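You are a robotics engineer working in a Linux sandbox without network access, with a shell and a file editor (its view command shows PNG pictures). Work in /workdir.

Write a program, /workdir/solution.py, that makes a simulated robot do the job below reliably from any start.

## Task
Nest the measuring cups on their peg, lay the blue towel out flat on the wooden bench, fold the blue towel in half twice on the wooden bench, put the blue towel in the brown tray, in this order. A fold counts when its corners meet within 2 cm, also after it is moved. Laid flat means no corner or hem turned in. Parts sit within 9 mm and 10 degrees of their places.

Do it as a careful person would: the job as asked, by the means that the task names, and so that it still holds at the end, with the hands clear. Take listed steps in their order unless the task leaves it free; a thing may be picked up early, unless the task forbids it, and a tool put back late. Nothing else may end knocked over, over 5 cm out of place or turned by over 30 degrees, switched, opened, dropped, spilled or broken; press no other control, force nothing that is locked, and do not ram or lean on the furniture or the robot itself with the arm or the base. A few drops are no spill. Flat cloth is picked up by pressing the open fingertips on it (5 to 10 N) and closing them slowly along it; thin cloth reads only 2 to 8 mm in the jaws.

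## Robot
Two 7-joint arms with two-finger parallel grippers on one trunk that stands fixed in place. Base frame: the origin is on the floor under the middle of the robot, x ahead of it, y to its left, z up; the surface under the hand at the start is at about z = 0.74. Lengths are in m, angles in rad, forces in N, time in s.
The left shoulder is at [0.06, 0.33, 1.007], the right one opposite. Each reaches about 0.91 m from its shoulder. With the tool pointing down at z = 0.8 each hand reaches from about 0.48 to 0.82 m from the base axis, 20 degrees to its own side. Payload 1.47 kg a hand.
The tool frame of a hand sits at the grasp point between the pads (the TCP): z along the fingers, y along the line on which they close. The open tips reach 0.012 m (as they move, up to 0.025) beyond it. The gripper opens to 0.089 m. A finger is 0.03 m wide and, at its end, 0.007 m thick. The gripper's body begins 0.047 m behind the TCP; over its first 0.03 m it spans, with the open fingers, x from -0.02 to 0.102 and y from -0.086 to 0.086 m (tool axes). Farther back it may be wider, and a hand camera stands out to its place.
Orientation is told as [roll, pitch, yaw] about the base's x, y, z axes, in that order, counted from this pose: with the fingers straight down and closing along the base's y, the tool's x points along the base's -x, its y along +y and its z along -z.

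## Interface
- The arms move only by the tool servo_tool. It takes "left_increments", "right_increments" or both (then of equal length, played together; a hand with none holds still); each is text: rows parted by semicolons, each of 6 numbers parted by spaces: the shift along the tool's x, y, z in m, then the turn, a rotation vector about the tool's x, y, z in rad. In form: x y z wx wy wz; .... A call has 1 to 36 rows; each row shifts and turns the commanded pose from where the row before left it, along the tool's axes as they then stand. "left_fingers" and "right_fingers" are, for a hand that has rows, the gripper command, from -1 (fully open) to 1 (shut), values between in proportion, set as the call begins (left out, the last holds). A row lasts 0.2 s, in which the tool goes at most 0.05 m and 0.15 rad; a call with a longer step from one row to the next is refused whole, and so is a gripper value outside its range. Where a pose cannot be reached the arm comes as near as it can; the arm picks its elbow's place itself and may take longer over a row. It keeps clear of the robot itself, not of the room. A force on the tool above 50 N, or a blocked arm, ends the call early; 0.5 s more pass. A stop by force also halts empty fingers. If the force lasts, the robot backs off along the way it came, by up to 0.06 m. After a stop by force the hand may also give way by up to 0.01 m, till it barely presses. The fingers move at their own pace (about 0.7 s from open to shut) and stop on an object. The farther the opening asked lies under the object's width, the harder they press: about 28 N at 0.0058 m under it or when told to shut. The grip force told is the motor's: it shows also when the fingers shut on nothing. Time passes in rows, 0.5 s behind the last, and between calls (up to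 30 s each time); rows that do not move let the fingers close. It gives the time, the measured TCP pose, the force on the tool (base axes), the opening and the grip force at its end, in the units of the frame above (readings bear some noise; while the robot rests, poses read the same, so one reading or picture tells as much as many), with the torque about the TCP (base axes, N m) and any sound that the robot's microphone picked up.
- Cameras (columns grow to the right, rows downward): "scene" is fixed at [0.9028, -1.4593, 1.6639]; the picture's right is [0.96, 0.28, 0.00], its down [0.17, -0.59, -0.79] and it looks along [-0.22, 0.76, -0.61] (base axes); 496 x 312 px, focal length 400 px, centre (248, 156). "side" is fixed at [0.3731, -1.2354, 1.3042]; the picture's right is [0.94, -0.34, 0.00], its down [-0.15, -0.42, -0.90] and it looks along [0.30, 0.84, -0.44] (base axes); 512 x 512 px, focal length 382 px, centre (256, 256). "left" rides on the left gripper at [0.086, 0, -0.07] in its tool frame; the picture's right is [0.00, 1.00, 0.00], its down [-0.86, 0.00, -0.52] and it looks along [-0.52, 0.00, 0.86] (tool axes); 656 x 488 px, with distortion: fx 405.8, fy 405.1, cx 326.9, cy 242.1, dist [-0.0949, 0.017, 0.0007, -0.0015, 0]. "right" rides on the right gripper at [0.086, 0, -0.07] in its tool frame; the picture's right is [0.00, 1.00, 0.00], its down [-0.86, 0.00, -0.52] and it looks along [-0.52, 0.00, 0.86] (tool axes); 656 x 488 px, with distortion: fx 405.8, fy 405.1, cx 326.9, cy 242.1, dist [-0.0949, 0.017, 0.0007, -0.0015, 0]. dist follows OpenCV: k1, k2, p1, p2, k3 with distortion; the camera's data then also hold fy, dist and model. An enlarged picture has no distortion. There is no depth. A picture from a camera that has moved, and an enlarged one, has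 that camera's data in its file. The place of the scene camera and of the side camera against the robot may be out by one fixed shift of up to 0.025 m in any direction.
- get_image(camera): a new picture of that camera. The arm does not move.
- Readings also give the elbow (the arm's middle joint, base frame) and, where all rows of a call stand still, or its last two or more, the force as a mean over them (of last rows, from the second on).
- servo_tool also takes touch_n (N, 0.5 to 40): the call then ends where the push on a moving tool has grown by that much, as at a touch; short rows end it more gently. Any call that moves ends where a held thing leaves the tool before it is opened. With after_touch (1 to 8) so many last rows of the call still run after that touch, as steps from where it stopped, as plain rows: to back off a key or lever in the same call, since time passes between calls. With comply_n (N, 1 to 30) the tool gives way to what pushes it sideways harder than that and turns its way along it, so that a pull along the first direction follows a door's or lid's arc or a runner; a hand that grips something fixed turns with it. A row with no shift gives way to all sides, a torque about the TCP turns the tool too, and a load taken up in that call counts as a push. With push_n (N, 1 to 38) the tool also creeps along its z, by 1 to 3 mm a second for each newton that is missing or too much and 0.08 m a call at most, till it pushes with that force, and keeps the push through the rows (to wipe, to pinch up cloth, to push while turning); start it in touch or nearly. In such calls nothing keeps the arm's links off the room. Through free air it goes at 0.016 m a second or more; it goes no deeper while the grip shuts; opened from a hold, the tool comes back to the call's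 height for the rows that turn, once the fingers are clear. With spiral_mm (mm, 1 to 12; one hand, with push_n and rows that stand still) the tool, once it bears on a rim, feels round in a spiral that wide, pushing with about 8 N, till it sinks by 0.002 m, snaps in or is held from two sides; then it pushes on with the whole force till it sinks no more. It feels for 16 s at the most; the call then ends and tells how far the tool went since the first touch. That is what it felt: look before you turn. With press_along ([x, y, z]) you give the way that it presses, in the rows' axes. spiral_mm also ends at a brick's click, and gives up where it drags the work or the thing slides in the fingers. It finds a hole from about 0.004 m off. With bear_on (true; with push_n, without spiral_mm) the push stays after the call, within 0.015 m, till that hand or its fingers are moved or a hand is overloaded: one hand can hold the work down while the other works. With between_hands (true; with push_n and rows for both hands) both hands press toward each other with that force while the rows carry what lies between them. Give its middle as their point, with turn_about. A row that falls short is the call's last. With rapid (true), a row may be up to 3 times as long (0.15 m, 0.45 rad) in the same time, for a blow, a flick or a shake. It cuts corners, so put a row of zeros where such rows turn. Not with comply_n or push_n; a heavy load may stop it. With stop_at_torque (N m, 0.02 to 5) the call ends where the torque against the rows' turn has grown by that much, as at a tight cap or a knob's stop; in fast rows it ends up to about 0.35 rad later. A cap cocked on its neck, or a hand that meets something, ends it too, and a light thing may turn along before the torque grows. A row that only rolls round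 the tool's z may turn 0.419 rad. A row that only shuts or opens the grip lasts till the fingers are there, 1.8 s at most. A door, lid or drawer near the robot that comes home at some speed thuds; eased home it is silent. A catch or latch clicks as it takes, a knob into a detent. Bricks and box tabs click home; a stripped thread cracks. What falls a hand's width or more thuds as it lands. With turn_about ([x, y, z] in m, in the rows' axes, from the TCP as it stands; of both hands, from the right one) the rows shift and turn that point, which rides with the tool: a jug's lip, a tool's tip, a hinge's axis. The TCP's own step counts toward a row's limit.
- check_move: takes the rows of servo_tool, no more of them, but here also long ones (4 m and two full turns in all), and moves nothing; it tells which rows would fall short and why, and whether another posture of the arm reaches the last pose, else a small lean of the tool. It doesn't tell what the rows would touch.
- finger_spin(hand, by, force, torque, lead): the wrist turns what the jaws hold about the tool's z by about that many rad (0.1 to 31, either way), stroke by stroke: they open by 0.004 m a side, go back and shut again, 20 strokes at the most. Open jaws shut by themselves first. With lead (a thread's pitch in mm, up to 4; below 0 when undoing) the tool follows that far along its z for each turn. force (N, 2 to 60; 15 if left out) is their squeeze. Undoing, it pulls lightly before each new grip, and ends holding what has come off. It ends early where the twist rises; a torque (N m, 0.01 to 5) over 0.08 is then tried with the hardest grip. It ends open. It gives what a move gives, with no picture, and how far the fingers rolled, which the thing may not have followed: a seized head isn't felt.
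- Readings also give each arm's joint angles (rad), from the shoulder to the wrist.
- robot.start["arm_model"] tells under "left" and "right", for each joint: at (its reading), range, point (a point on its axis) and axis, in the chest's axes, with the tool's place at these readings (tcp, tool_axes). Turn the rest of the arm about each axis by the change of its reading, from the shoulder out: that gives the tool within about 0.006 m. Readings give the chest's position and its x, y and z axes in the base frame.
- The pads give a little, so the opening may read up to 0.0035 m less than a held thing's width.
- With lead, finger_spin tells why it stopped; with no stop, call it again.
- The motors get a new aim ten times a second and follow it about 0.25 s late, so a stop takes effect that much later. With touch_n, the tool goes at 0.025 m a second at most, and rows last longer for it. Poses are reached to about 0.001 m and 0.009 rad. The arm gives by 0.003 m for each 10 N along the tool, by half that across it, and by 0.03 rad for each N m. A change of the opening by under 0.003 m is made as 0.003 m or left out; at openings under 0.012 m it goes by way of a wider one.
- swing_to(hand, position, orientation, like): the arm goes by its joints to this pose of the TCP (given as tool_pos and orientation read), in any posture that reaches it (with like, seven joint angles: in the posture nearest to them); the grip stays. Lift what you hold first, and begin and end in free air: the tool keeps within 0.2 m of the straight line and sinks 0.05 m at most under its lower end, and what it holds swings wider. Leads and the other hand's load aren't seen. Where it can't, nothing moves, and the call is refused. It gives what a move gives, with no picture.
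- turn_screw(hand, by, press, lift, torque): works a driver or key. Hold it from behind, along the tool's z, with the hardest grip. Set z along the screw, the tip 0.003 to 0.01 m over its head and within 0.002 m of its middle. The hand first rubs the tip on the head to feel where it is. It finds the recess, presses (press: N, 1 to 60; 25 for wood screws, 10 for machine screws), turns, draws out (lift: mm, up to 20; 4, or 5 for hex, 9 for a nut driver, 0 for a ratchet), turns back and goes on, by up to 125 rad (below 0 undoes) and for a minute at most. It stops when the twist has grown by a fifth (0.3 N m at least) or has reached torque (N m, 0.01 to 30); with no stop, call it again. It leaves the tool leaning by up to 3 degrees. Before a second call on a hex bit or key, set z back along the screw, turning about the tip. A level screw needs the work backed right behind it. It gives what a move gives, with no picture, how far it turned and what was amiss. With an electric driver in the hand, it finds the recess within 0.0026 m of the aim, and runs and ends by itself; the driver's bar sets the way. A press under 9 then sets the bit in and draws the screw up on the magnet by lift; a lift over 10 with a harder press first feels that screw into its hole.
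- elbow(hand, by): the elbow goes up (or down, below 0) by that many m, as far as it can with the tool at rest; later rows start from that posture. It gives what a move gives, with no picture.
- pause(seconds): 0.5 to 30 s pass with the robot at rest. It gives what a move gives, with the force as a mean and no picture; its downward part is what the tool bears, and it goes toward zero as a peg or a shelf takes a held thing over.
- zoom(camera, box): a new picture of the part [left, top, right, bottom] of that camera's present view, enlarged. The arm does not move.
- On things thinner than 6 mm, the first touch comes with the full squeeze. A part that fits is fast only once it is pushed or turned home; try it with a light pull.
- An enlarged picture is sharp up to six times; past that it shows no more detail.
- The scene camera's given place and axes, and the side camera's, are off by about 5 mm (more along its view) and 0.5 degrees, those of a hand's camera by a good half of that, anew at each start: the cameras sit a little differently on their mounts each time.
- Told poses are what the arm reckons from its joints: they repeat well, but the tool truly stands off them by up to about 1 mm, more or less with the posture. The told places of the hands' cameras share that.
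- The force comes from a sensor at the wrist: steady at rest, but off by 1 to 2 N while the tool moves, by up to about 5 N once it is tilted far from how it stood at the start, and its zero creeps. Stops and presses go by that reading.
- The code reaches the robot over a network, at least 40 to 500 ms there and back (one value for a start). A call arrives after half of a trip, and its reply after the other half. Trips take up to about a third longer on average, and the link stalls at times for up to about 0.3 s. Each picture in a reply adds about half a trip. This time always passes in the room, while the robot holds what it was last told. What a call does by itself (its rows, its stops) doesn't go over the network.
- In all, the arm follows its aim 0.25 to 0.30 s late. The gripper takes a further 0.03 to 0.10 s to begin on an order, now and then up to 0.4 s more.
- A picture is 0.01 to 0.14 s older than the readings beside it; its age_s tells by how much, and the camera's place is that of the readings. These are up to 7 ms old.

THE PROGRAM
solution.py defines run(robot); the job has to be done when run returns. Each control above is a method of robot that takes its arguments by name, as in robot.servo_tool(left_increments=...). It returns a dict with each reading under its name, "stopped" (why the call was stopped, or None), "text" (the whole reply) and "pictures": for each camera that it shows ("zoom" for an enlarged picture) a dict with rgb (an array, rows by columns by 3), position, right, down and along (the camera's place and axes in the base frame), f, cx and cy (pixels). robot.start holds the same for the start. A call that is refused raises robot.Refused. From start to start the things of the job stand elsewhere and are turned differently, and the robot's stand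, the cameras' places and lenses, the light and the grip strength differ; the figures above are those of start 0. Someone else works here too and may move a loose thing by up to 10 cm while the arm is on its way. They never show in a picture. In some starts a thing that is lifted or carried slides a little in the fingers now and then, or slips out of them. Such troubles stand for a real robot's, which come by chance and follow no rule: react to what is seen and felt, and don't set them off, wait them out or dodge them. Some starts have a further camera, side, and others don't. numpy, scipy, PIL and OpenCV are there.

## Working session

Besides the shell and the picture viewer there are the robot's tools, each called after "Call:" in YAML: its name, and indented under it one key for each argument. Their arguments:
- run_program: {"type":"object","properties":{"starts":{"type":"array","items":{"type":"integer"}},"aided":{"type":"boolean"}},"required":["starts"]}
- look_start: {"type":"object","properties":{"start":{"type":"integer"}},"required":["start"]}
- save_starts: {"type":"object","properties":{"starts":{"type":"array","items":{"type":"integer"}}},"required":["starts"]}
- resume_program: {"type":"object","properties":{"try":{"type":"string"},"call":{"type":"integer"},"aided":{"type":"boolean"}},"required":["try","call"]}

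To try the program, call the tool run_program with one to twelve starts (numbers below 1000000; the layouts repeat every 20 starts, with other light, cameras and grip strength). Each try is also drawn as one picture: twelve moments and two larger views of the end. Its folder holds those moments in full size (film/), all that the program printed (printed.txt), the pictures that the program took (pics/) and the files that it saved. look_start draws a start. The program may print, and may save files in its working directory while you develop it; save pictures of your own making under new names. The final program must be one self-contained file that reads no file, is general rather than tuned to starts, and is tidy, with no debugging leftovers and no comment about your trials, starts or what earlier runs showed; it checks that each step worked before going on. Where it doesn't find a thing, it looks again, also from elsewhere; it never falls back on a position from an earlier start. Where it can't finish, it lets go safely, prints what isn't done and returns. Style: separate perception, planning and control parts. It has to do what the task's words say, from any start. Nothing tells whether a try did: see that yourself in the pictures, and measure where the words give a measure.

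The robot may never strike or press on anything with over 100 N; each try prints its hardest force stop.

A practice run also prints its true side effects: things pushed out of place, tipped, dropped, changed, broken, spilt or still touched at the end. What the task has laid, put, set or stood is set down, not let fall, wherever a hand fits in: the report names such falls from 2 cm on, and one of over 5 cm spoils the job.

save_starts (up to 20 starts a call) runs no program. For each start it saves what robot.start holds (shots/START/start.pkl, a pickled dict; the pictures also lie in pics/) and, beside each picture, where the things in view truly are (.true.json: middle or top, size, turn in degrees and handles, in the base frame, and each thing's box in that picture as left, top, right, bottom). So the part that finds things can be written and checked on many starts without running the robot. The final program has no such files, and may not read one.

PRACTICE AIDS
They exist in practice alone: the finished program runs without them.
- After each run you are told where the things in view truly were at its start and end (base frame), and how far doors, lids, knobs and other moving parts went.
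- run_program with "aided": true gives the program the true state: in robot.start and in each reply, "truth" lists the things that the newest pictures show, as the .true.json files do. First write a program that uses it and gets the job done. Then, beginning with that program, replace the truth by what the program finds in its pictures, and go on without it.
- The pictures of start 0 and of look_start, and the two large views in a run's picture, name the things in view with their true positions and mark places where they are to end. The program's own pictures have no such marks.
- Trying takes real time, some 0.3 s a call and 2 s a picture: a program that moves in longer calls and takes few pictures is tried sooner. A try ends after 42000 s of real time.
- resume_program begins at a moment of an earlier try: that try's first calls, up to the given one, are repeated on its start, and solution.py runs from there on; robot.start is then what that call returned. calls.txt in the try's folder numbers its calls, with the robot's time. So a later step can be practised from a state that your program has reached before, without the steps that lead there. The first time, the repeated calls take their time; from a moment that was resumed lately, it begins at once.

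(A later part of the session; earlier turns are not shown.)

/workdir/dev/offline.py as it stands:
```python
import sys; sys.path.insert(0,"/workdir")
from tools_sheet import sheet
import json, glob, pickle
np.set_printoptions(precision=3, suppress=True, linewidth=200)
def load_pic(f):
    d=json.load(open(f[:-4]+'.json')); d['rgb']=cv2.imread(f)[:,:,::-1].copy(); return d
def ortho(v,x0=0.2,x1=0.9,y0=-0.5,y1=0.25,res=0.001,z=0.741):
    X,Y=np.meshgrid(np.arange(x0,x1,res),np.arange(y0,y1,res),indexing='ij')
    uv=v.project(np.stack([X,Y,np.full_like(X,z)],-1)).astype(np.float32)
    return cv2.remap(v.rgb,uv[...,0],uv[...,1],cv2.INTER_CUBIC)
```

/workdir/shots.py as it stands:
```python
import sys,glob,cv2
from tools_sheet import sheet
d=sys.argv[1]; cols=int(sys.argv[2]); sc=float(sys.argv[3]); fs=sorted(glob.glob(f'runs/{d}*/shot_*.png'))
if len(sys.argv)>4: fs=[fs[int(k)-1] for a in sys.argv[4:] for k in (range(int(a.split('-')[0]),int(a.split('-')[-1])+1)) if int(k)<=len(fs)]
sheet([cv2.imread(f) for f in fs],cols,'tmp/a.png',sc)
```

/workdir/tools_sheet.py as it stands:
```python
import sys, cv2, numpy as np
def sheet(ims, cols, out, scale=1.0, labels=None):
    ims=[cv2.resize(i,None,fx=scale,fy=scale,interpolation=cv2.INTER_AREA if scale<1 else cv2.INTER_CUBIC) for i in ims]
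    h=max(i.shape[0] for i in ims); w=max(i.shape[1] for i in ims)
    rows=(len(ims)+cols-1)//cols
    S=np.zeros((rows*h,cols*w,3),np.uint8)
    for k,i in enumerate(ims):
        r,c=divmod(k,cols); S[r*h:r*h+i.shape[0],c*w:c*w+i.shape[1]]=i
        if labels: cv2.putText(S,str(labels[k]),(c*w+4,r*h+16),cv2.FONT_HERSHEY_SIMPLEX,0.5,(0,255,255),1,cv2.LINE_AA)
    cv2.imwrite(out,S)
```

View /workdir/tmp/a1.png

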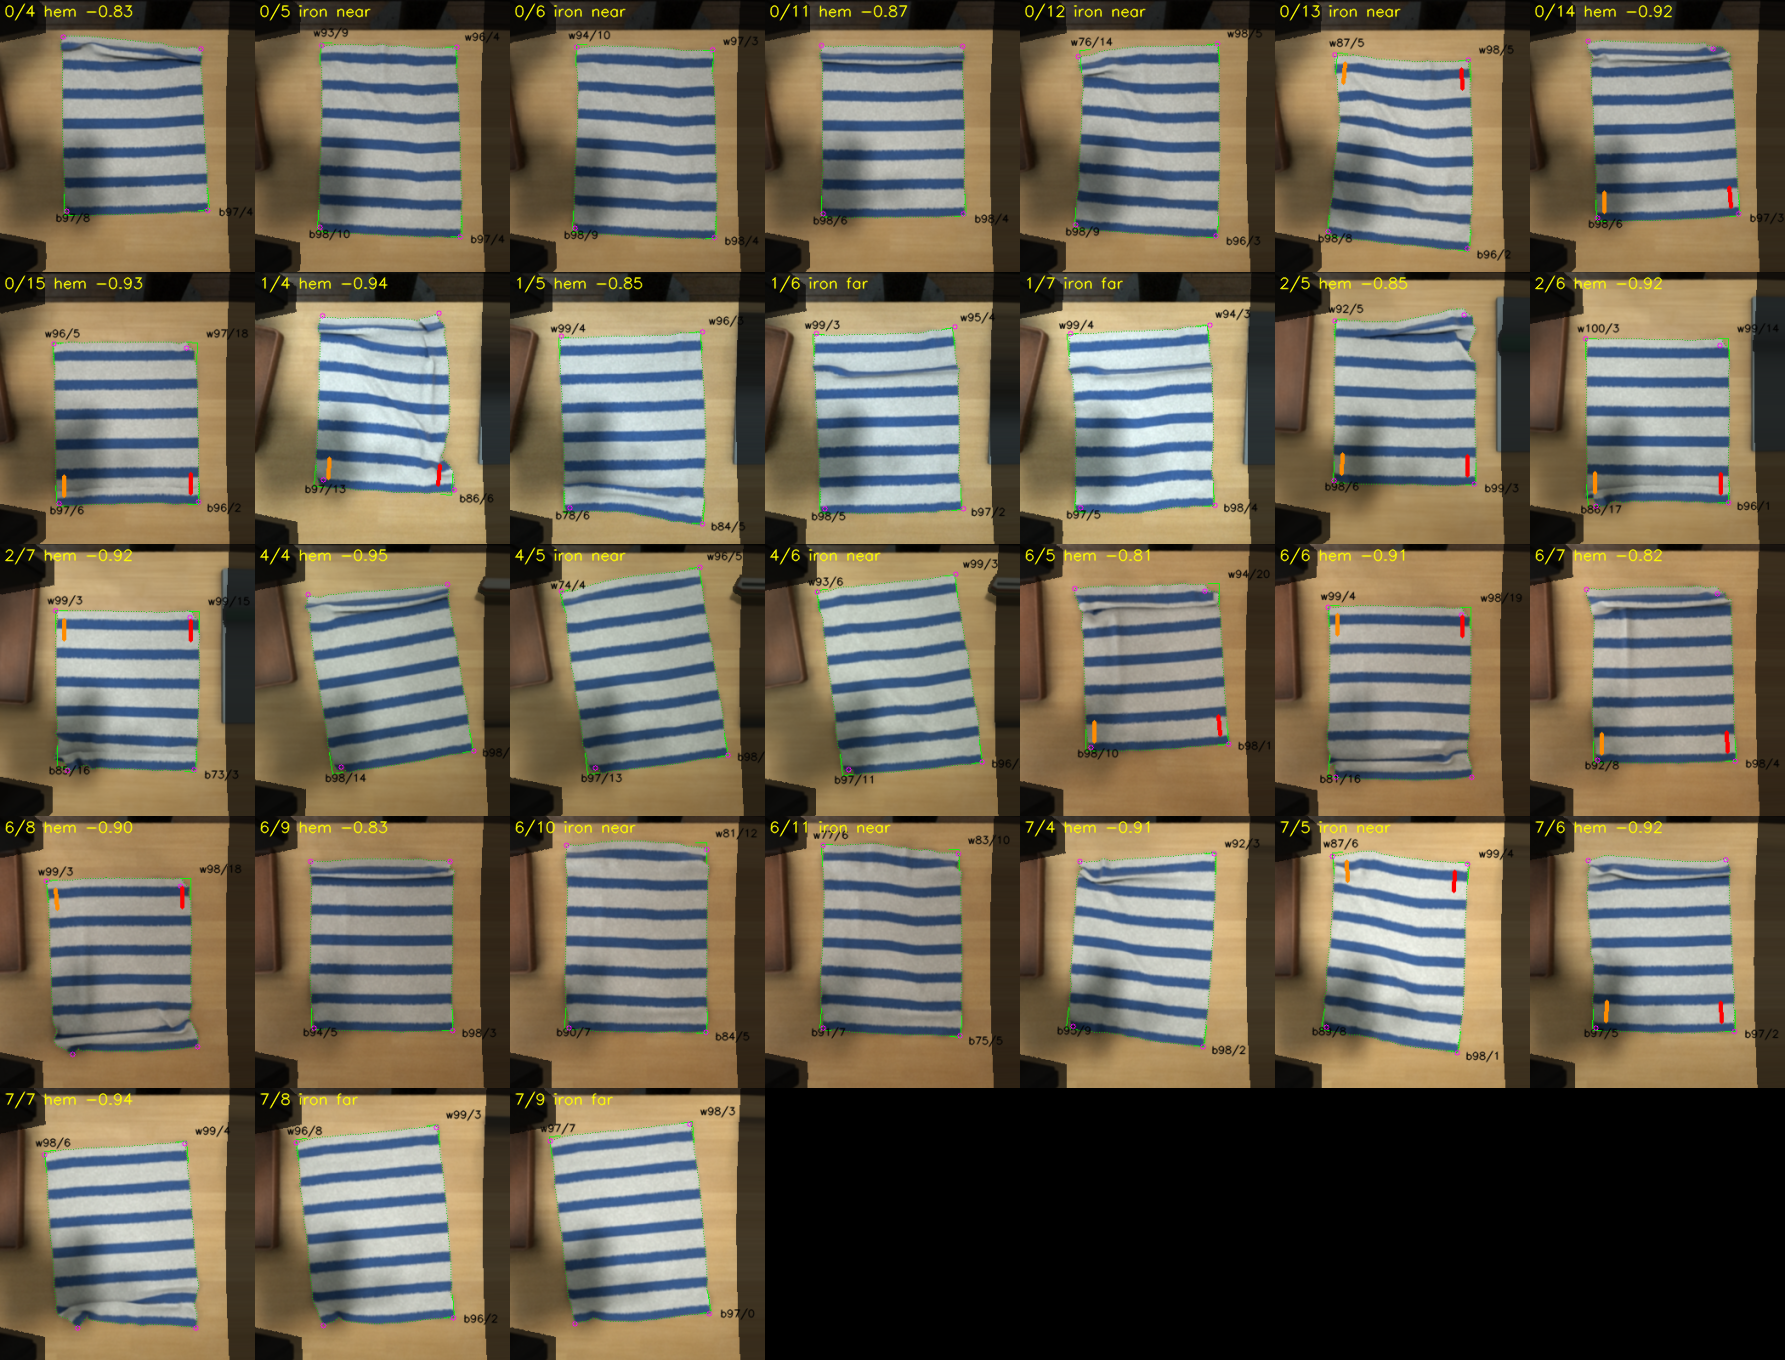

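View /workdir/tmp/a2.png

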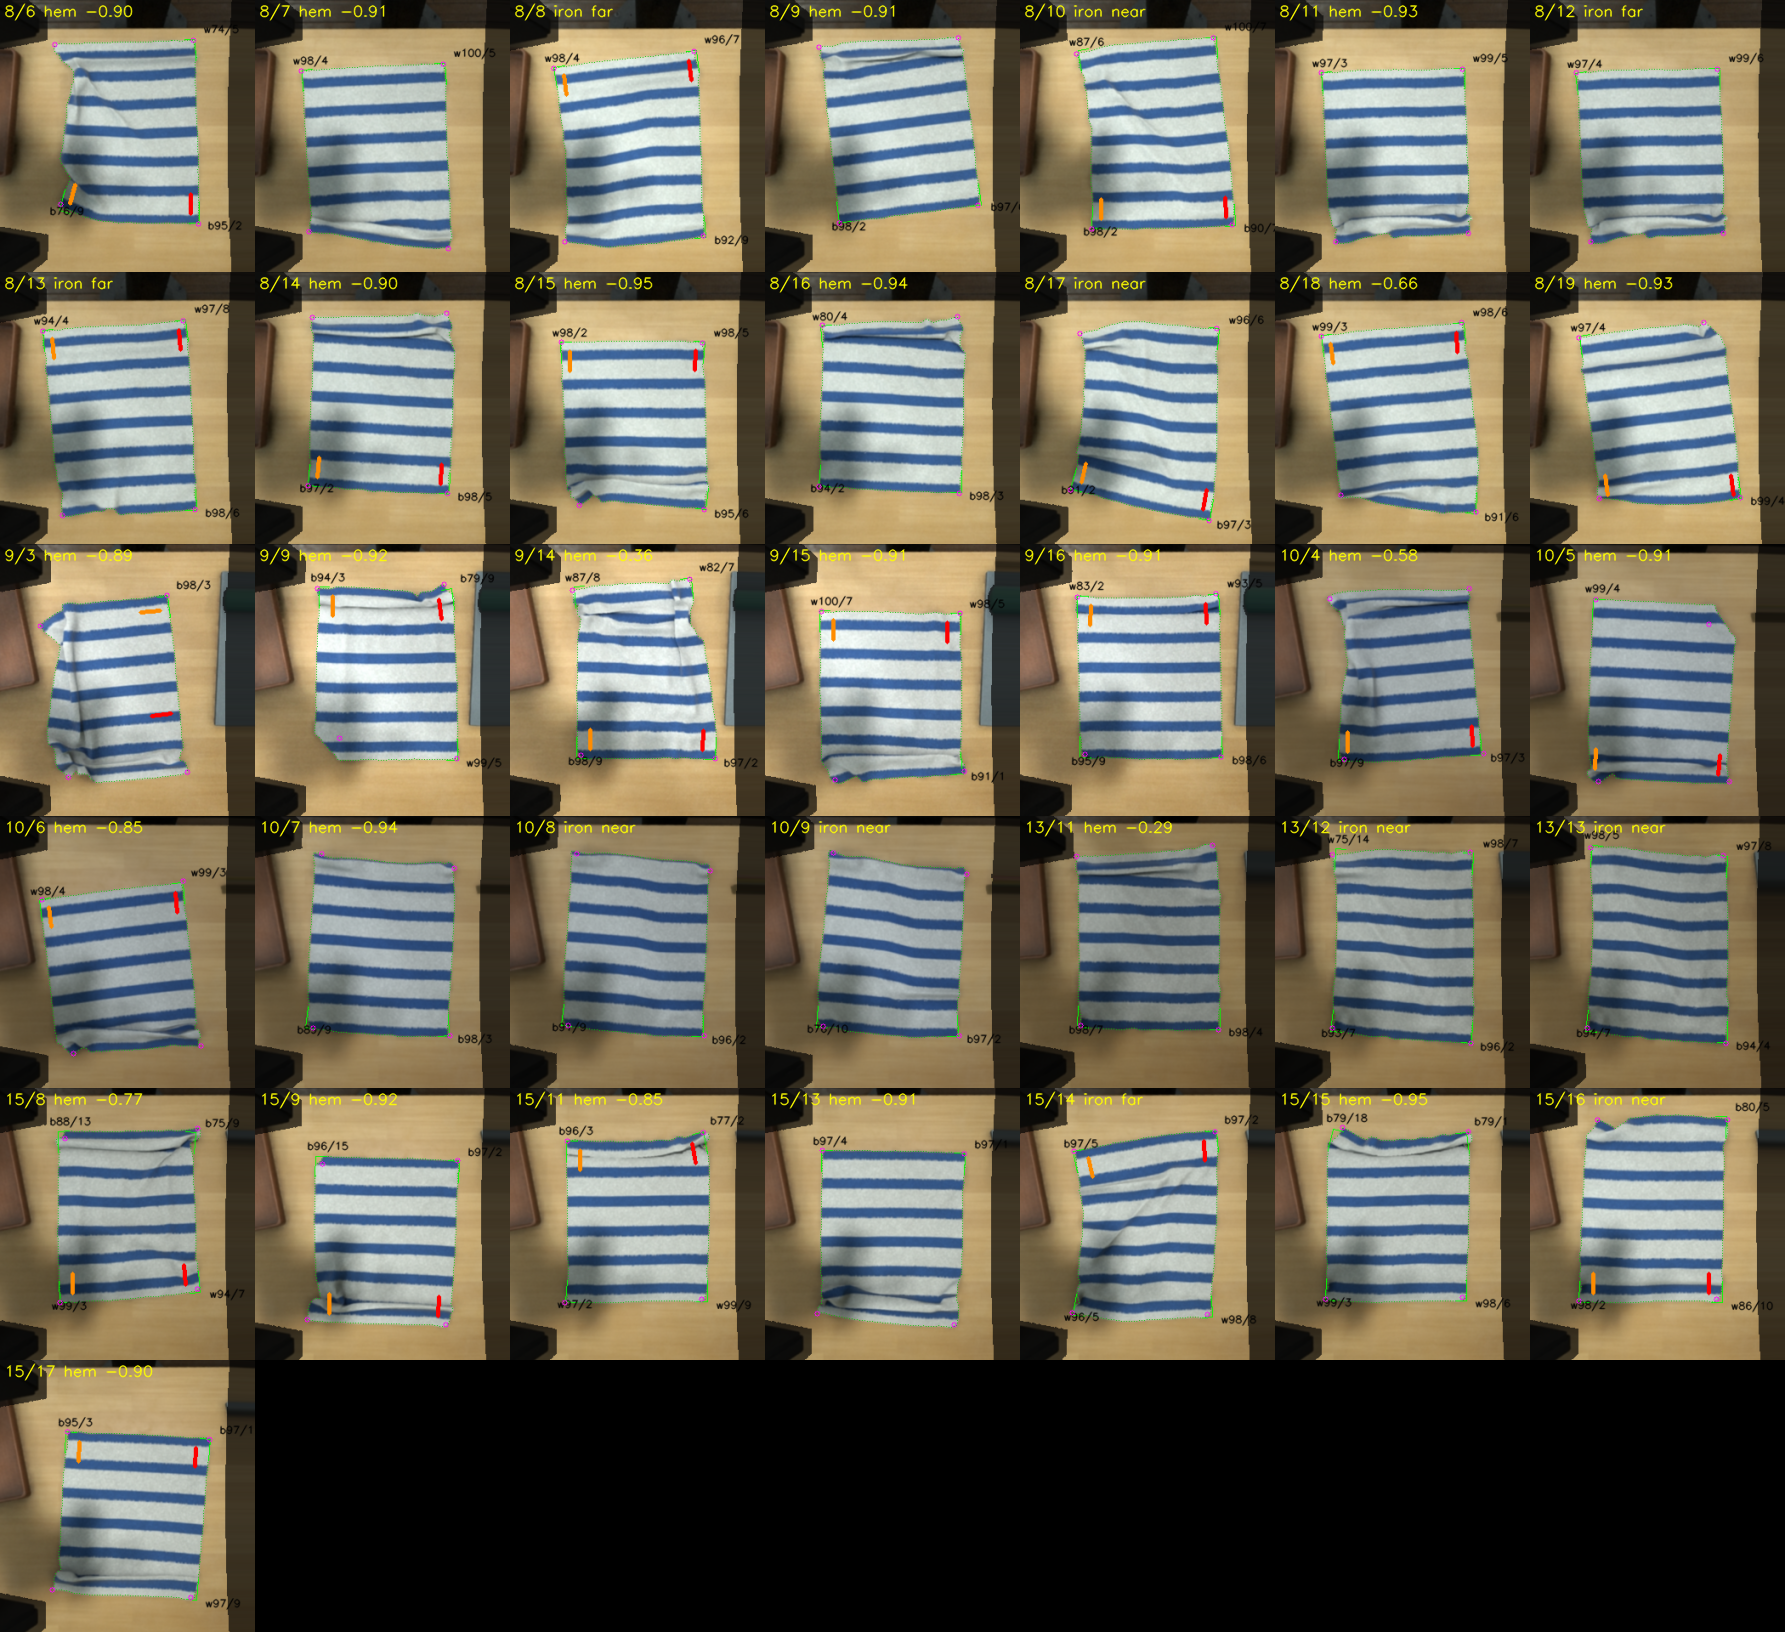

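```bash
cd /workdir && for s in 0 1 4 6 7 10 13; do echo "== $s"; grep -v '^#' runs/034_start$s/log.txt | grep -A4 "ACTION iron" | grep "ACTION iron\|QUAD\|CORNERS" | cut -c1-220; done
```

```text
== 0
ACTION iron near [array([-0., -0.]), array([66.,  2.])]
  QUAD sides [0.449 0.317 0.445 0.341] gaps [ 9.  3.  7. 10.] len [448 446 446 449 448 450 446 446 446 444] wid [336 338 334 332 330 326 326 324 322 322]
  CORNERS [[5, -3, 0], [12, 4, 2], [5, 8, 0], [-1, 2, 0]] near [0, 3]
ACTION iron near [array([-0.,  0.]), array([10., -0.])]
  QUAD sides [0.447 0.319 0.446 0.342] gaps [10.  3. 10.  9.] len [446 444 446 448 446 448 448 446 446 442] wid [335 338 334 334 330 326 326 326 324 324]
  CORNERS [[9, -4, 0], [12, 4, 2], [6, 10, 0], [-1, 3, 0]] near [0, 3]
ACTION iron near [array([-0., -0.]), array([54.,  0.])]
  QUAD sides [0.46  0.321 0.423 0.339] gaps [ 9.  8. 13.  8.] len [454 452 450 446 444 442 440 432 426 416] wid [338 336 330 332 332 328 326 326 324 330]
  CORNERS [[15, -13, 0], [11, 0, 0], [7, 10, 6], [2, 5, 0]] near [0, 3]
ACTION iron near [array([-0.,  0.]), array([38., -1.])]
  QUAD sides [0.447 0.301 0.426 0.345] gaps [14.  6.  2.  9.] len [448 444 440 436 434 434 432 430 433 433] wid [338 334 329 331 325 321 315 313 316 320]
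  CORNERS [[-4, -19, 0], [13, 0, 0], [9, 16, 6], [-6, 6, 0]] near [0, 3]
== 1
ACTION iron far [array([5., 0.]), array([-39.,  -2.])]
  QUAD sides [0.426 0.341 0.422 0.329] gaps [ 5. 11.  4.  5.] len [428 430 422 424 424 422 422 424 420 422] wid [332 334 330 332 334 336 338 338 339 332]
  CORNERS [[-5, 8, 0], [13, 10, 17], [6, -6, 1], [-9, 6, 0]] near [0, 3]
ACTION iron far [array([0., 0.]), array([-34.,  -1.])]
  QUAD sides [0.421 0.333 0.429 0.324] gaps [ 2. 12.  1.  9.] len [424 426 418 422 428 430 428 428 426 424] wid [327 325 325 327 325 327 329 329 335 332]
  CORNERS [[-2, -2, 0], [19, 9, 17], [1, -3, 0], [-4, 6, 0]] near [0, 3]
== 4
ACTION iron near [array([-38.,  -6.]), array([14.,  2.])]
  QUAD sides [0.452 0.331 0.445 0.336] gaps [ 6.  5. 10. 14.] len [450 445 449 453 453 451 449 445 441 434] wid [329 337 335 333 335 334 333 332 330 334]
  CORNERS [[8, 5, 0], [17, 17, 21], [3, 3, 3], [2, -3, 0]] near [0, 3]
ACTION iron near [array([-0., -0.]), array([20.,  3.])]
  QUAD sides [0.449 0.325 0.442 0.337] gaps [ 9.  1.  7. 12.] len [448 445 445 447 448 447 446 443 442 439] wid [327 335 336 332 332 332 329 328 326 332]
  CORNERS [[5, -1, 0], [16, 14, 20], [4, 6, 2], [-3, -2, 0]] near [0, 3]
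== 6
ACTION iron near [array([-45.,   0.]), array([11., -0.])]
  QUAD sides [0.447 0.334 0.447 0.334] gaps [ 4. 14. 11.  9.] len [438 444 446 448 450 450 450 448 442 436] wid [330 334 336 334 336 332 334 332 333 330]
  CORNERS [[11, 0, 0], [6, 11, 12], [2, 2, 2], [15, 3, 0]] near [0, 3]
ACTION iron near [array([-2.,  0.]), array([16., -0.])]
  QUAD sides [0.434 0.325 0.447 0.335] gaps [8. 7. 8. 8.] len [432 434 438 439 441 446 448 446 442 436] wid [329 332 334 333 331 329 329 325 327 323]
  CORNERS [[9, 0, 0], [6, 7, 11], [2, 6, 3], [4, 5, 0]] near [0, 3]
== 7
ACTION iron near [array([-28.,   2.]), array([25., -2.])]
  QUAD sides [0.449 0.314 0.427 0.333] gaps [13.  2. 16.  4.] len [444 444 442 443 441 437 433 435 435 422] wid [327 329 328 328 324 321 319 319 319 316]
  CORNERS [[18, -8, 1], [5, 9, 21], [5, 10, 6], [0, 2, 8]] near [0, 3]
ACTION iron far [array([0., 0.]), array([-50.,  -4.])]
  QUAD sides [0.459 0.342 0.436 0.33 ] gaps [ 7.  7.  9. 15.] len [454 454 452 454 452 450 447 442 432 436] wid [325 330 334 335 337 337 339 339 336 337]
  CORNERS [[8, 3, 0], [-5, 18, 0], [4, 5, 5], [5, 9, 10]] near [0, 3]
ACTION iron far [array([0., 0.]), array([-22.,  -2.])]
  QUAD sides [0.456 0.342 0.444 0.33 ] gaps [ 6.  7.  8. 10.] len [454 452 452 452 451 453 451 447 439 439] wid [326 333 333 335 336 337 339 342 335 338]
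  CORNERS [[8, 2, 0], [1, 7, 0], [2, 5, 5], [5, 9, 10]] near [0, 3]
== 10
ACTION iron near [array([-40.,   2.]), array([ 6., -0.])]
  QUAD sides [0.415 0.327 0.418 0.334] gaps [ 7.  5.  4. 10.] len [411 415 416 415 417 419 419 421 416 413] wid [331 331 333 333 333 331 329 330 326 328]
  CORNERS [[10, 11, 1], [3, 16, 0], [9, -3, 3], [18, -1, 0]] near [0, 3]
ACTION iron near [array([-25.,   1.]), array([18., -1.])]
  QUAD sides [0.401 0.323 0.414 0.337] gaps [11.  1.  3. 14.] len [399 401 405 404 405 407 411 413 409 409] wid [333 332 334 333 332 330 328 326 324 323]
  CORNERS [[0, 8, 0], [5, 20, 0], [13, -6, 3], [7, -2, 0]] near [0, 3]
== 13
ACTION iron near [array([-14.,  -0.]), array([34.,  0.])]
  QUAD sides [0.454 0.319 0.433 0.333] gaps [ 9.  7. 13.  9.] len [452 446 444 448 447 446 442 440 434 424] wid [325 333 329 327 326 324 324 322 324 328]
  CORNERS [[14, -12, 0], [12, -2, 9], [3, 9, 4], [0, 7, 0]] near [0, 3]
ACTION iron near [array([-21.,   0.]), array([ 9., -0.])]
  QUAD sides [0.44  0.318 0.442 0.329] gaps [7. 7. 4. 8.] len [446 440 438 440 440 442 440 444 442 438] wid [325 333 325 325 323 321 323 321 322 322]
  CORNERS [[5, -6, 0], [12, -3, 9], [5, 6, 4], [-6, 12, 0]] near [0, 3]
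```

```bash
cd /workdir && cat dev/zoommap.py; for s in 0 1 2 4 6 7 8 10 13 15; do echo "== $s"; grep -v '^#' runs/034_start$s/log.txt | grep "^LOOK\|CORNERS\|^ACTION" | grep -B1 -A1 CORNERS | grep -v '^--' | sed -E 's/^LOOK ([0-9]+).*/L\1/; s/ACTION ([a-z0-9]+).*/ -> \1/; s/  CORNERS//' | tr '\n' ' ' | sed 's/L\([0-9]\)/\nL\1/g'; echo; done
```

```text
# usage: zoommap.py cols half scale run_start:look[:x:y] ...   (enlarged plan views, no marks but the true corners)
import sys,os,re,ast,glob
os.chdir('/workdir/tmp'); exec(open('/workdir/solution.py').read()); exec(open('/workdir/dev/offline.py').read()); os.chdir('/workdir')
sys.path.insert(0,'/workdir'); from tools_sheet import sheet
def look_file(d,n):
    lines=open(f'runs/{d}/log.txt').read().split('\n'); k=0
    for l in lines:
        if 'get_image' in l: k+=1
        if l.startswith(f'LOOK {n} '): K=np.array(ast.literal_eval(l[l.rindex('[['):])); break
    return sorted(f for f in glob.glob(f'runs/{d}/pics/*.png') if not os.path.basename(f).startswith('000'))[k-1],K
if __name__=='__main__':
    cols,half,px=int(sys.argv[1]),float(sys.argv[2]),int(sys.argv[3]); ims=[];lab=[]
    for a in sys.argv[4:]:
        d,n,*c=a.split(':'); f,K=look_file(d.replace('s','_start'),int(n)); p=load_pic(f); cam=Camera(p,told_pose(p))
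        c=np.array(c,float) if len(c)==2 else K[[int(k) for k in c[0]],:2].mean(0) if c else K[:,:2].mean(0)
        g=Grid(2*half/px,c-half,c+half); im=sample(p['rgb'],cam.project(np.dstack([g.xy,np.full(g.xy.shape[:2],CLOTH_Z)])))[:px,:px,::-1].copy()
        for k,q in enumerate(K): cv2.circle(im,tuple(np.round(g.cells(q)).astype(int)),4,(255,0,255),1); cv2.putText(im,'%d:%d'%(k,round((q[2]-.741)*1000)),tuple(np.round(g.cells(q)).astype(int)+[6,-4]),0,0.4,(0,0,255),1)
        ims.append(im); lab.append(a)
    sheet(ims,cols,'tmp/a.png',1.0,lab)
== 0

L4  [[10, 4, 0], [12, 7, 2], [4, 4, 1], [2, 0, 1]] near [0, 3]  -> iron 
L5  [[5, -3, 0], [12, 4, 2], [5, 8, 0], [-1, 2, 0]] near [0, 3]  -> iron 
L6  [[9, -4, 0], [12, 4, 2], [6, 10, 0], [-1, 3, 0]] near [0, 3]  -> fold1 
L11  [[-1, -1, 0], [9, 3, 8], [8, 5, 6], [1, 2, 0]] near [0, 3]  -> iron 
L12  [[15, -13, 0], [11, 0, 0], [7, 10, 6], [2, 5, 0]] near [0, 3]  -> iron 
L13  [[-4, -19, 0], [13, 0, 0], [9, 16, 6], [-6, 6, 0]] near [0, 3]  -> hem 
L14  [[4, -4, 2], [10, 1, 2], [9, 5, 5], [10, 43, 0]] near [0, 3]  -> hem 
== 1

L5  [[-4, 10, 0], [-2, 6, 16], [2, 9, 1], [-4, 2, 0]] near [0, 3]  -> iron 
L6  [[-5, 8, 0], [13, 10, 17], [6, -6, 1], [-9, 6, 0]] near [0, 3]  -> iron 
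L7  [[-2, -2, 0], [19, 9, 17], [1, -3, 0], [-4, 6, 0]] near [0, 3]  -> fold1 
== 2

== 4

L4  [[-3, 9, 0], [18, 19, 21], [3, 1, 3], [0, -2, 0]] near [0, 3]  -> iron 
L5  [[8, 5, 0], [17, 17, 21], [3, 3, 3], [2, -3, 0]] near [0, 3]  -> iron 
L6  [[5, -1, 0], [16, 14, 20], [4, 6, 2], [-3, -2, 0]] near [0, 3]  -> fold1 
== 6

L6  [[8, -4, 0], [3, 20, 10], [8, -7, 0], [18, 25, 0]] near [0, 3]  -> hem 
L7  [[5, -14, 0], [8, 13, 14], [3, 2, 2], [20, 32, 0]] near [0, 3]  -> hem 
L8  [[8, -1, 0], [-6, 45, 6], [7, -16, 1], [20, 24, 0]] near [0, 3]  -> hem 
L9  [[6, 2, 0], [5, 10, 12], [3, -2, 3], [6, 9, 0]] near [0, 3]  -> iron 
L10  [[11, 0, 0], [6, 11, 12], [2, 2, 2], [15, 3, 0]] near [0, 3]  -> iron 
L11  [[9, 0, 0], [6, 7, 11], [2, 6, 3], [4, 5, 0]] near [0, 3]  -> fold1 
== 7

L4  [[-2, 5, 3], [3, 14, 21], [3, 8, 6], [5, 10, 9]] near [0, 3]  -> iron 
L5  [[18, -8, 1], [5, 9, 21], [5, 10, 6], [0, 2, 8]] near [0, 3]  -> hem 
L6  [[17, 6, 0], [8, 3, 19], [3, 3, 5], [-7, 7, 10]] near [0, 3]  -> hem 
L7  [[9, 3, 1], [-18, 48, 0], [-2, 13, 5], [4, 5, 10]] near [0, 3]  -> iron 
L8  [[8, 3, 0], [-5, 18, 0], [4, 5, 5], [5, 9, 10]] near [0, 3]  -> iron 
L9  [[8, 2, 0], [1, 7, 0], [2, 5, 5], [5, 9, 10]] near [0, 3]  -> fold1 
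== 8

L7  [[4, 1, 0], [1, -7, 6], [10, 8, 0], [3, 3, 0]] near [0, 3]  -> iron 
L8  [[5, -6, 0], [20, -12, 0], [6, 3, 0], [2, 11, 0]] near [0, 3]  -> hem 
L9  [[10, -1, 0], [1, 0, 2], [1, 7, 0], [1, 7, 0]] near [0, 3]  -> iron 
L10  [[16, -18, 1], [1, -5, 2], [4, 13, 0], [4, 4, 0]] near [0, 3]  -> hem 
L13  [[3, 2, 3], [-1, 4, 8], [4, 5, 0], [0, 10, 0]] near [0, 3]  -> hem 
L14  [[0, -3, 0], [2, -1, 4], [4, 7, 0], [-1, 22, 0]] near [0, 3]  -> hem 
L17  [[33, -18, 0], [6, -14, 0], [9, 14, 0], [3, 5, 0]] near [0, 3]  -> hem 
L18  [[5, 2, 0], [5, -1, 0], [17, 21, 0], [1, 6, 0]] near [0, 3]  -> hem 
L19  [[5, 2, 0], [12, -4, 0], [14, 7, 0], [5, 43, 0]] near [0, 3]  -> hem 
== 10

L5  [[3, 7, 0], [-10, 27, 0], [7, -7, 3], [41, 68, 0]] near [0, 3]  -> hem 
L7  [[-4, 17, 0], [4, 18, 0], [8, -4, 3], [8, 6, 0]] near [0, 3]  -> iron 
L8  [[10, 11, 1], [3, 16, 0], [9, -3, 3], [18, -1, 0]] near [0, 3]  -> iron 
L9  [[0, 8, 0], [5, 20, 0], [13, -6, 3], [7, -2, 0]] near [0, 3]  -> fold1 
== 13

L11  [[-2, -2, 0], [7, 3, 12], [1, 4, 6], [-2, 18, 0]] near [0, 3]  -> iron 
L12  [[14, -12, 0], [12, -2, 9], [3, 9, 4], [0, 7, 0]] near [0, 3]  -> iron 
L13  [[5, -6, 0], [12, -3, 9], [5, 6, 4], [-6, 12, 0]] near [0, 3]  -> fold1 
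== 15

L13  [[7, -9, 0], [3, 3, 0], [4, 2, 3], [12, 8, 15]] near [1, 2]  -> iron 
L14  [[19, -10, 5], [8, -18, 0], [12, 12, 1], [9, 9, 16]] near [1, 2]  -> hem 
L16  [[5, 3, 7], [-4, 26, 0], [16, -5, 0], [4, 12, 15]] near [1, 2]  -> hem 
```

```bash
cd /workdir && python3 dev/zoommap.py 6 0.06 300 034s4:3:1 034s4:4:1 034s4:5:1 034s4:6:1 034s1:5:1 034s1:7:1 034s6:6:3 034s6:7:3 034s6:8:3 034s6:9:3 034s6:7:1 034s6:9:1 034s0:14:3 034s0:15:3 034s7:4:1 034s7:6:1 034s7:7:1 034s7:9:1 034s2:5:3 034s2:6:3 034s2:7:3 034s15:13:3 034s15:14:3 034s15:16:3
```

```text
(no output)
```

View /workdir/tmp/a.png

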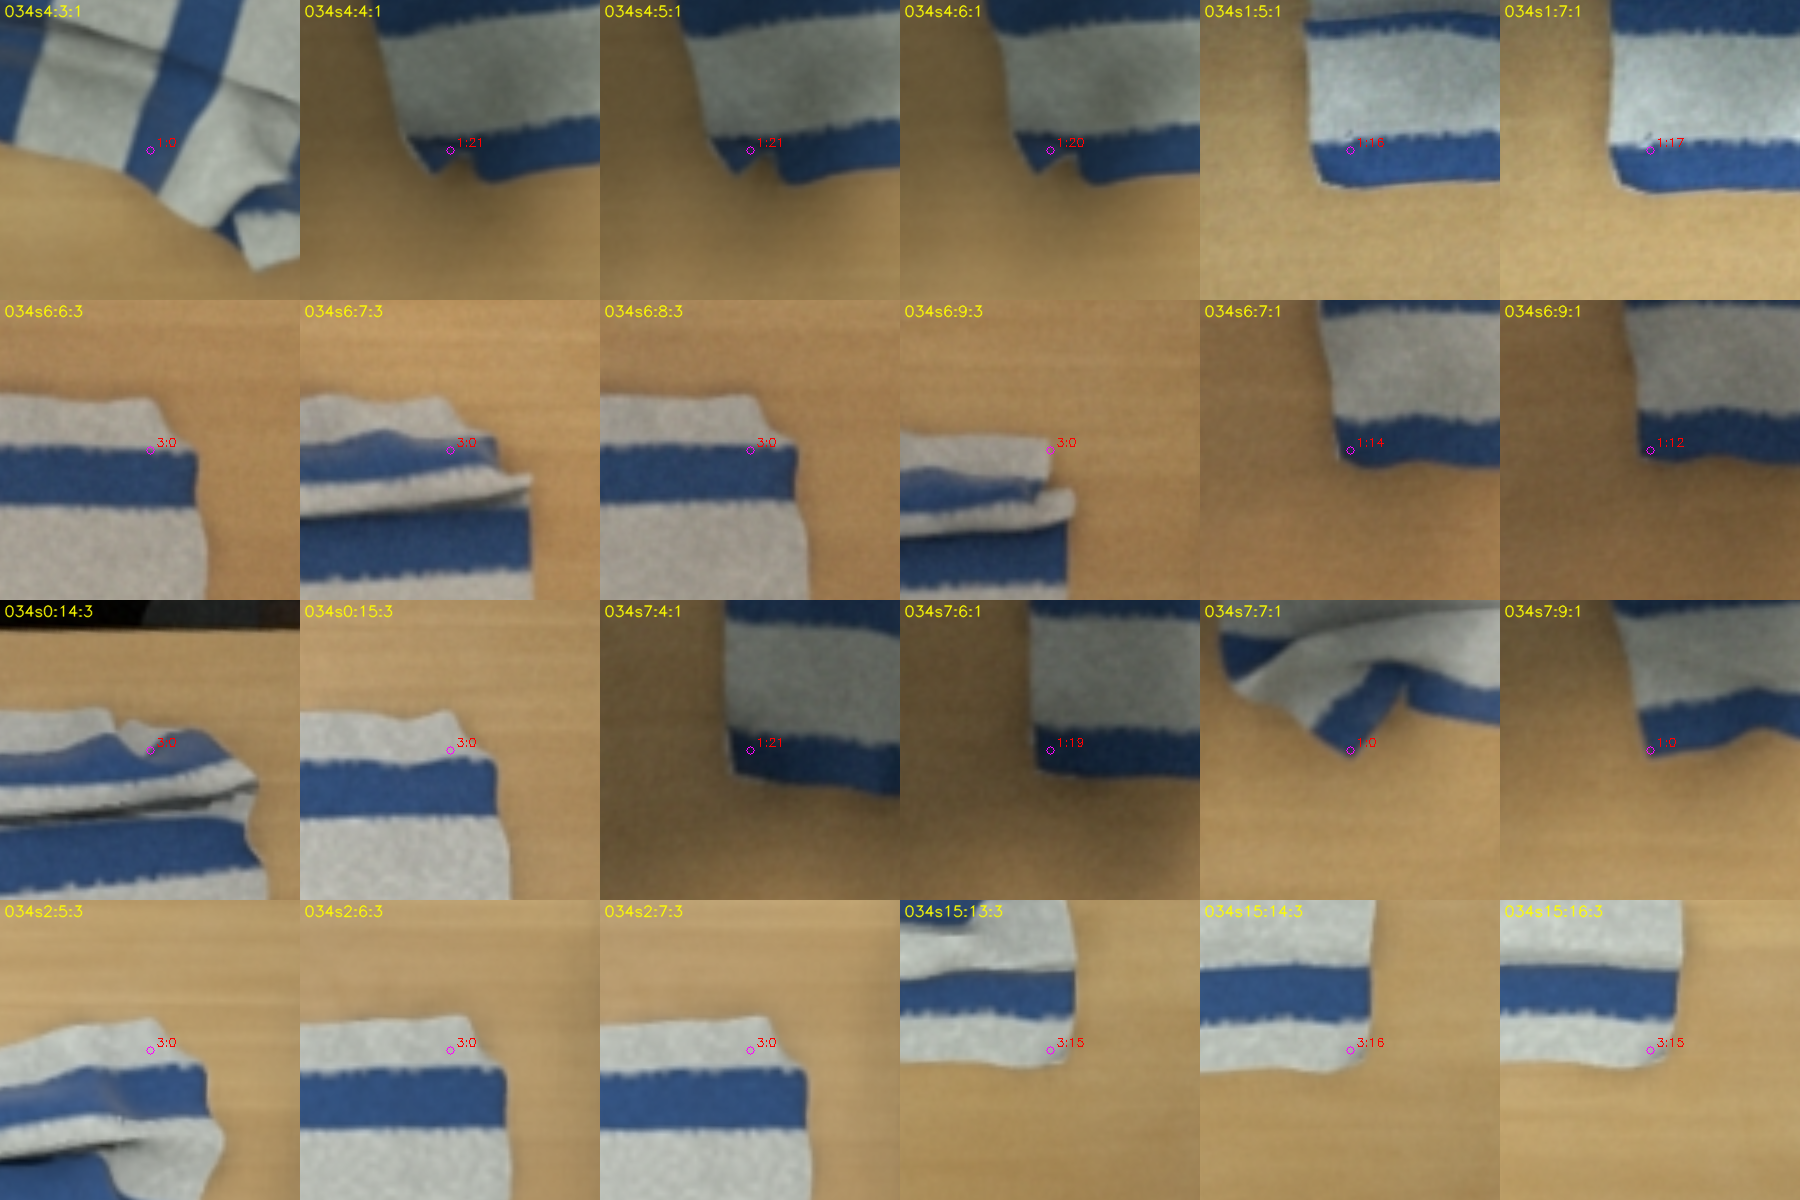

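```bash
cd /workdir && grep -h "^ERR\|ACTION fold2\|GATHER" runs/034_start{0,1,4,6,7,10,13}/log.txt | cut -c1-200; python3 dev/zoommap.py 7 0.2 270 034s0:7 034s1:8 034s4:7 034s6:12 034s7:10 034s10:10 034s13:14 034s0:8 034s1:9 034s4:8 034s6:13 034s7:11 034s10:11 034s13:15 034s0:8 034s1:10 034s4:10 034s6:15 034s7:12 034s10:12 034s13:16; cp tmp/a.png tmp/a1.png; python3 shots.py 034 4 1.0
```

```text
ERR fold1 pairs [ 0. -9.  4.] [ -3. -11.  -3.] max4 341 flat4 341 top 0.753 [[48, -163, 7], [48, -154, 3], [-47, 164, 4], [-50, 153, 1]]
ACTION fold2 drag 0.046 8 0.03 0.07
  GATHER before white 5 blue 4 z [7. 3. 4. 1.]
  GATHER after white 41 blue 45 z [7. 3. 4. 2.]
ERR fold2 pairs [-112. -108.    1.] [-164.   20.    4.] max4 169 flat4 169 top 0.782 [[-49, -90, 1], [64, 18, 0], [75, 26, 2], [-90, 46, 6]]
ERR fold1 pairs [ 85.  32. -19.] [31. 33. -1.] max4 353 flat4 353 top 0.767 [[83, -144, 0], [-2, -176, 19], [-56, 143, 1], [-26, 176, 0]]
ACTION fold2 drag 0.046 8 0.03 0.07
  GATHER before white -2 blue 12 z [ 0. 19.  1.  0.]
  GATHER after white 40 blue 51 z [ 0. 19.  2.  0.]
ERR fold2 pairs [86. 52.  0.] [32. 28. -3.] max4 118 flat4 118 top 0.772 [[23, 14, 0], [-63, -38, 0], [4, -2, 3], [36, 26, 0]]
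ERR tray pairs [ 72. -30.   0.] [36. 25.  4.] max4 96 flat4 95 top 0.773 [[16, -6, 6], [-55, 24, 6], [1, -22, 9], [37, 3, 13]]
ERR fold1 pairs [ 13. -23. -24.] [-3. -6. -3.] max4 340 flat4 340 top 0.765 [[32, -172, 0], [19, -149, 24], [-23, 164, 4], [-26, 158, 1]]
ACTION fold2 drag 0.068 12 0.03 0.095
  GATHER before white 1 blue 20 z [ 0. 24.  4.  1.]
  GATHER after white 53 blue 75 z [ 0. 24.  4.  1.]
ERR fold2 pairs [-54.  -9.   0.] [-116.    2.    0.] max4 132 flat4 132 top 0.778 [[-12, -38, 0], [42, -29, 0], [42, 32, 3], [-74, 34, 3]]
ERR tray pairs [-53.  -9.   0.] [-118.    0.    3.] max4 133 flat4 133 top 0.779 [[-10, -38, 0], [43, -29, 0], [43, 33, 0], [-75, 33, 3]]
ERR fold1 pairs [  6.  10. -11.] [-71. -41.  -1.] max4 322 flat4 322 top 0.766 [[57, -139, 1], [51, -149, 12], [-19, 165, 3], [-90, 124, 2]]
ACTION fold2 tent 0.046 8 0.08 0.015
  GATHER before white 35 blue 14 z [ 1. 12.  3.  2.]
  GATHER after white 48 blue 57 z [ 0. 13.  3.  1.]
ERR fold2 pairs [-13.  42.  -5.] [-52.   1.   6.] max4 52 flat4 52 top 0.769 [[-12, 11, 0], [1, -31, 5], [32, 10, 2], [-20, 11, 8]]
ERR tray pairs [-15.  44.   0.] [-53.   1.   6.] max4 53 flat4 53 top 0.766 [[-13, 11, 0], [2, -33, 0], [32, 10, 3], [-21, 11, 9]]
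ERR fold1 pairs [-2. -8. -2.] [-2. -2. -8.] max4 335 flat4 335 top 0.756 [[45, -162, 2], [47, -154, 4], [-45, 160, 8], [-47, 158, 0]]
ACTION fold2 tent 0.046 8 0.08 0.015
  GATHER before white 3 blue 9 z [2. 4. 8. 0.]
  GATHER after white 61 blue 71 z [1. 4. 8. 0.]
ERR fold2 pairs [11. 56.  0.] [-24.   4.  -3.] max4 57 flat4 57 top 0.767 [[3, 15, 0], [-8, -40, 0], [14, 10, 5], [-10, 14, 2]]
ERR tray pairs [13.  1.  0.] [-8. 10. -8.] max4 21 flat4 17 top 0.765 [[4, 2, 6], [-9, 1, 6], [7, -6, 17], [-1, 4, 9]]
ERR fold1 pairs [-4. 11.  0.] [-102.  -49.   16.] max4 327 flat4 327 top 0.763 [[63, -138, 0], [67, -149, 0], [-14, 168, 2], [-116, 119, 18]]
ACTION fold2 drag 0.046 14 0.042 0.095
  GATHER before white 23 blue 9 z [ 0.  0.  2. 18.]
  GATHER after white 60 blue 49 z [ 0.  0.  3. 10.]
ERR fold2 pairs [-7. -7.  2.] [-44.  -2.   9.] max4 47 flat4 46 top 0.769 [[4, -16, 2], [11, -9, 0], [14, 14, 0], [-30, 12, 9]]
ERR tray pairs [ -5. -15.  -1.] [-45.  19.   1.] max4 49 flat4 49 top 0.773 [[-2, -17, 8], [3, -2, 9], [21, 0, 11], [-24, 19, 12]]
ERR fold1 pairs [ 10. -17. -14.] [  2. -17.  -2.] max4 348 flat4 348 top 0.757 [[54, -166, 1], [44, -149, 15], [-50, 166, 11], [-48, 149, 9]]
ACTION fold2 drag 0.068 12 0.03 0.095
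  GATHER before white 5 blue 7 z [ 1. 15. 11.  9.]
  GATHER after white 63 blue 68 z [ 1. 15. 13. 10.]
ERR fold2 pairs [-87.  -9.  -2.] [-97.  -6.  -2.] max4 117 flat4 117 top 0.777 [[-32, -16, 0], [55, -7, 2], [36, 14, 2], [-60, 8, 0]]
ERR tray pairs [-86.  83.  27.] [-77.  42.  48.] max4 123 flat4 120 top 0.795 [[-47, 41, 35], [39, -42, 8], [43, -20, 6], [-34, 22, 54]]
```

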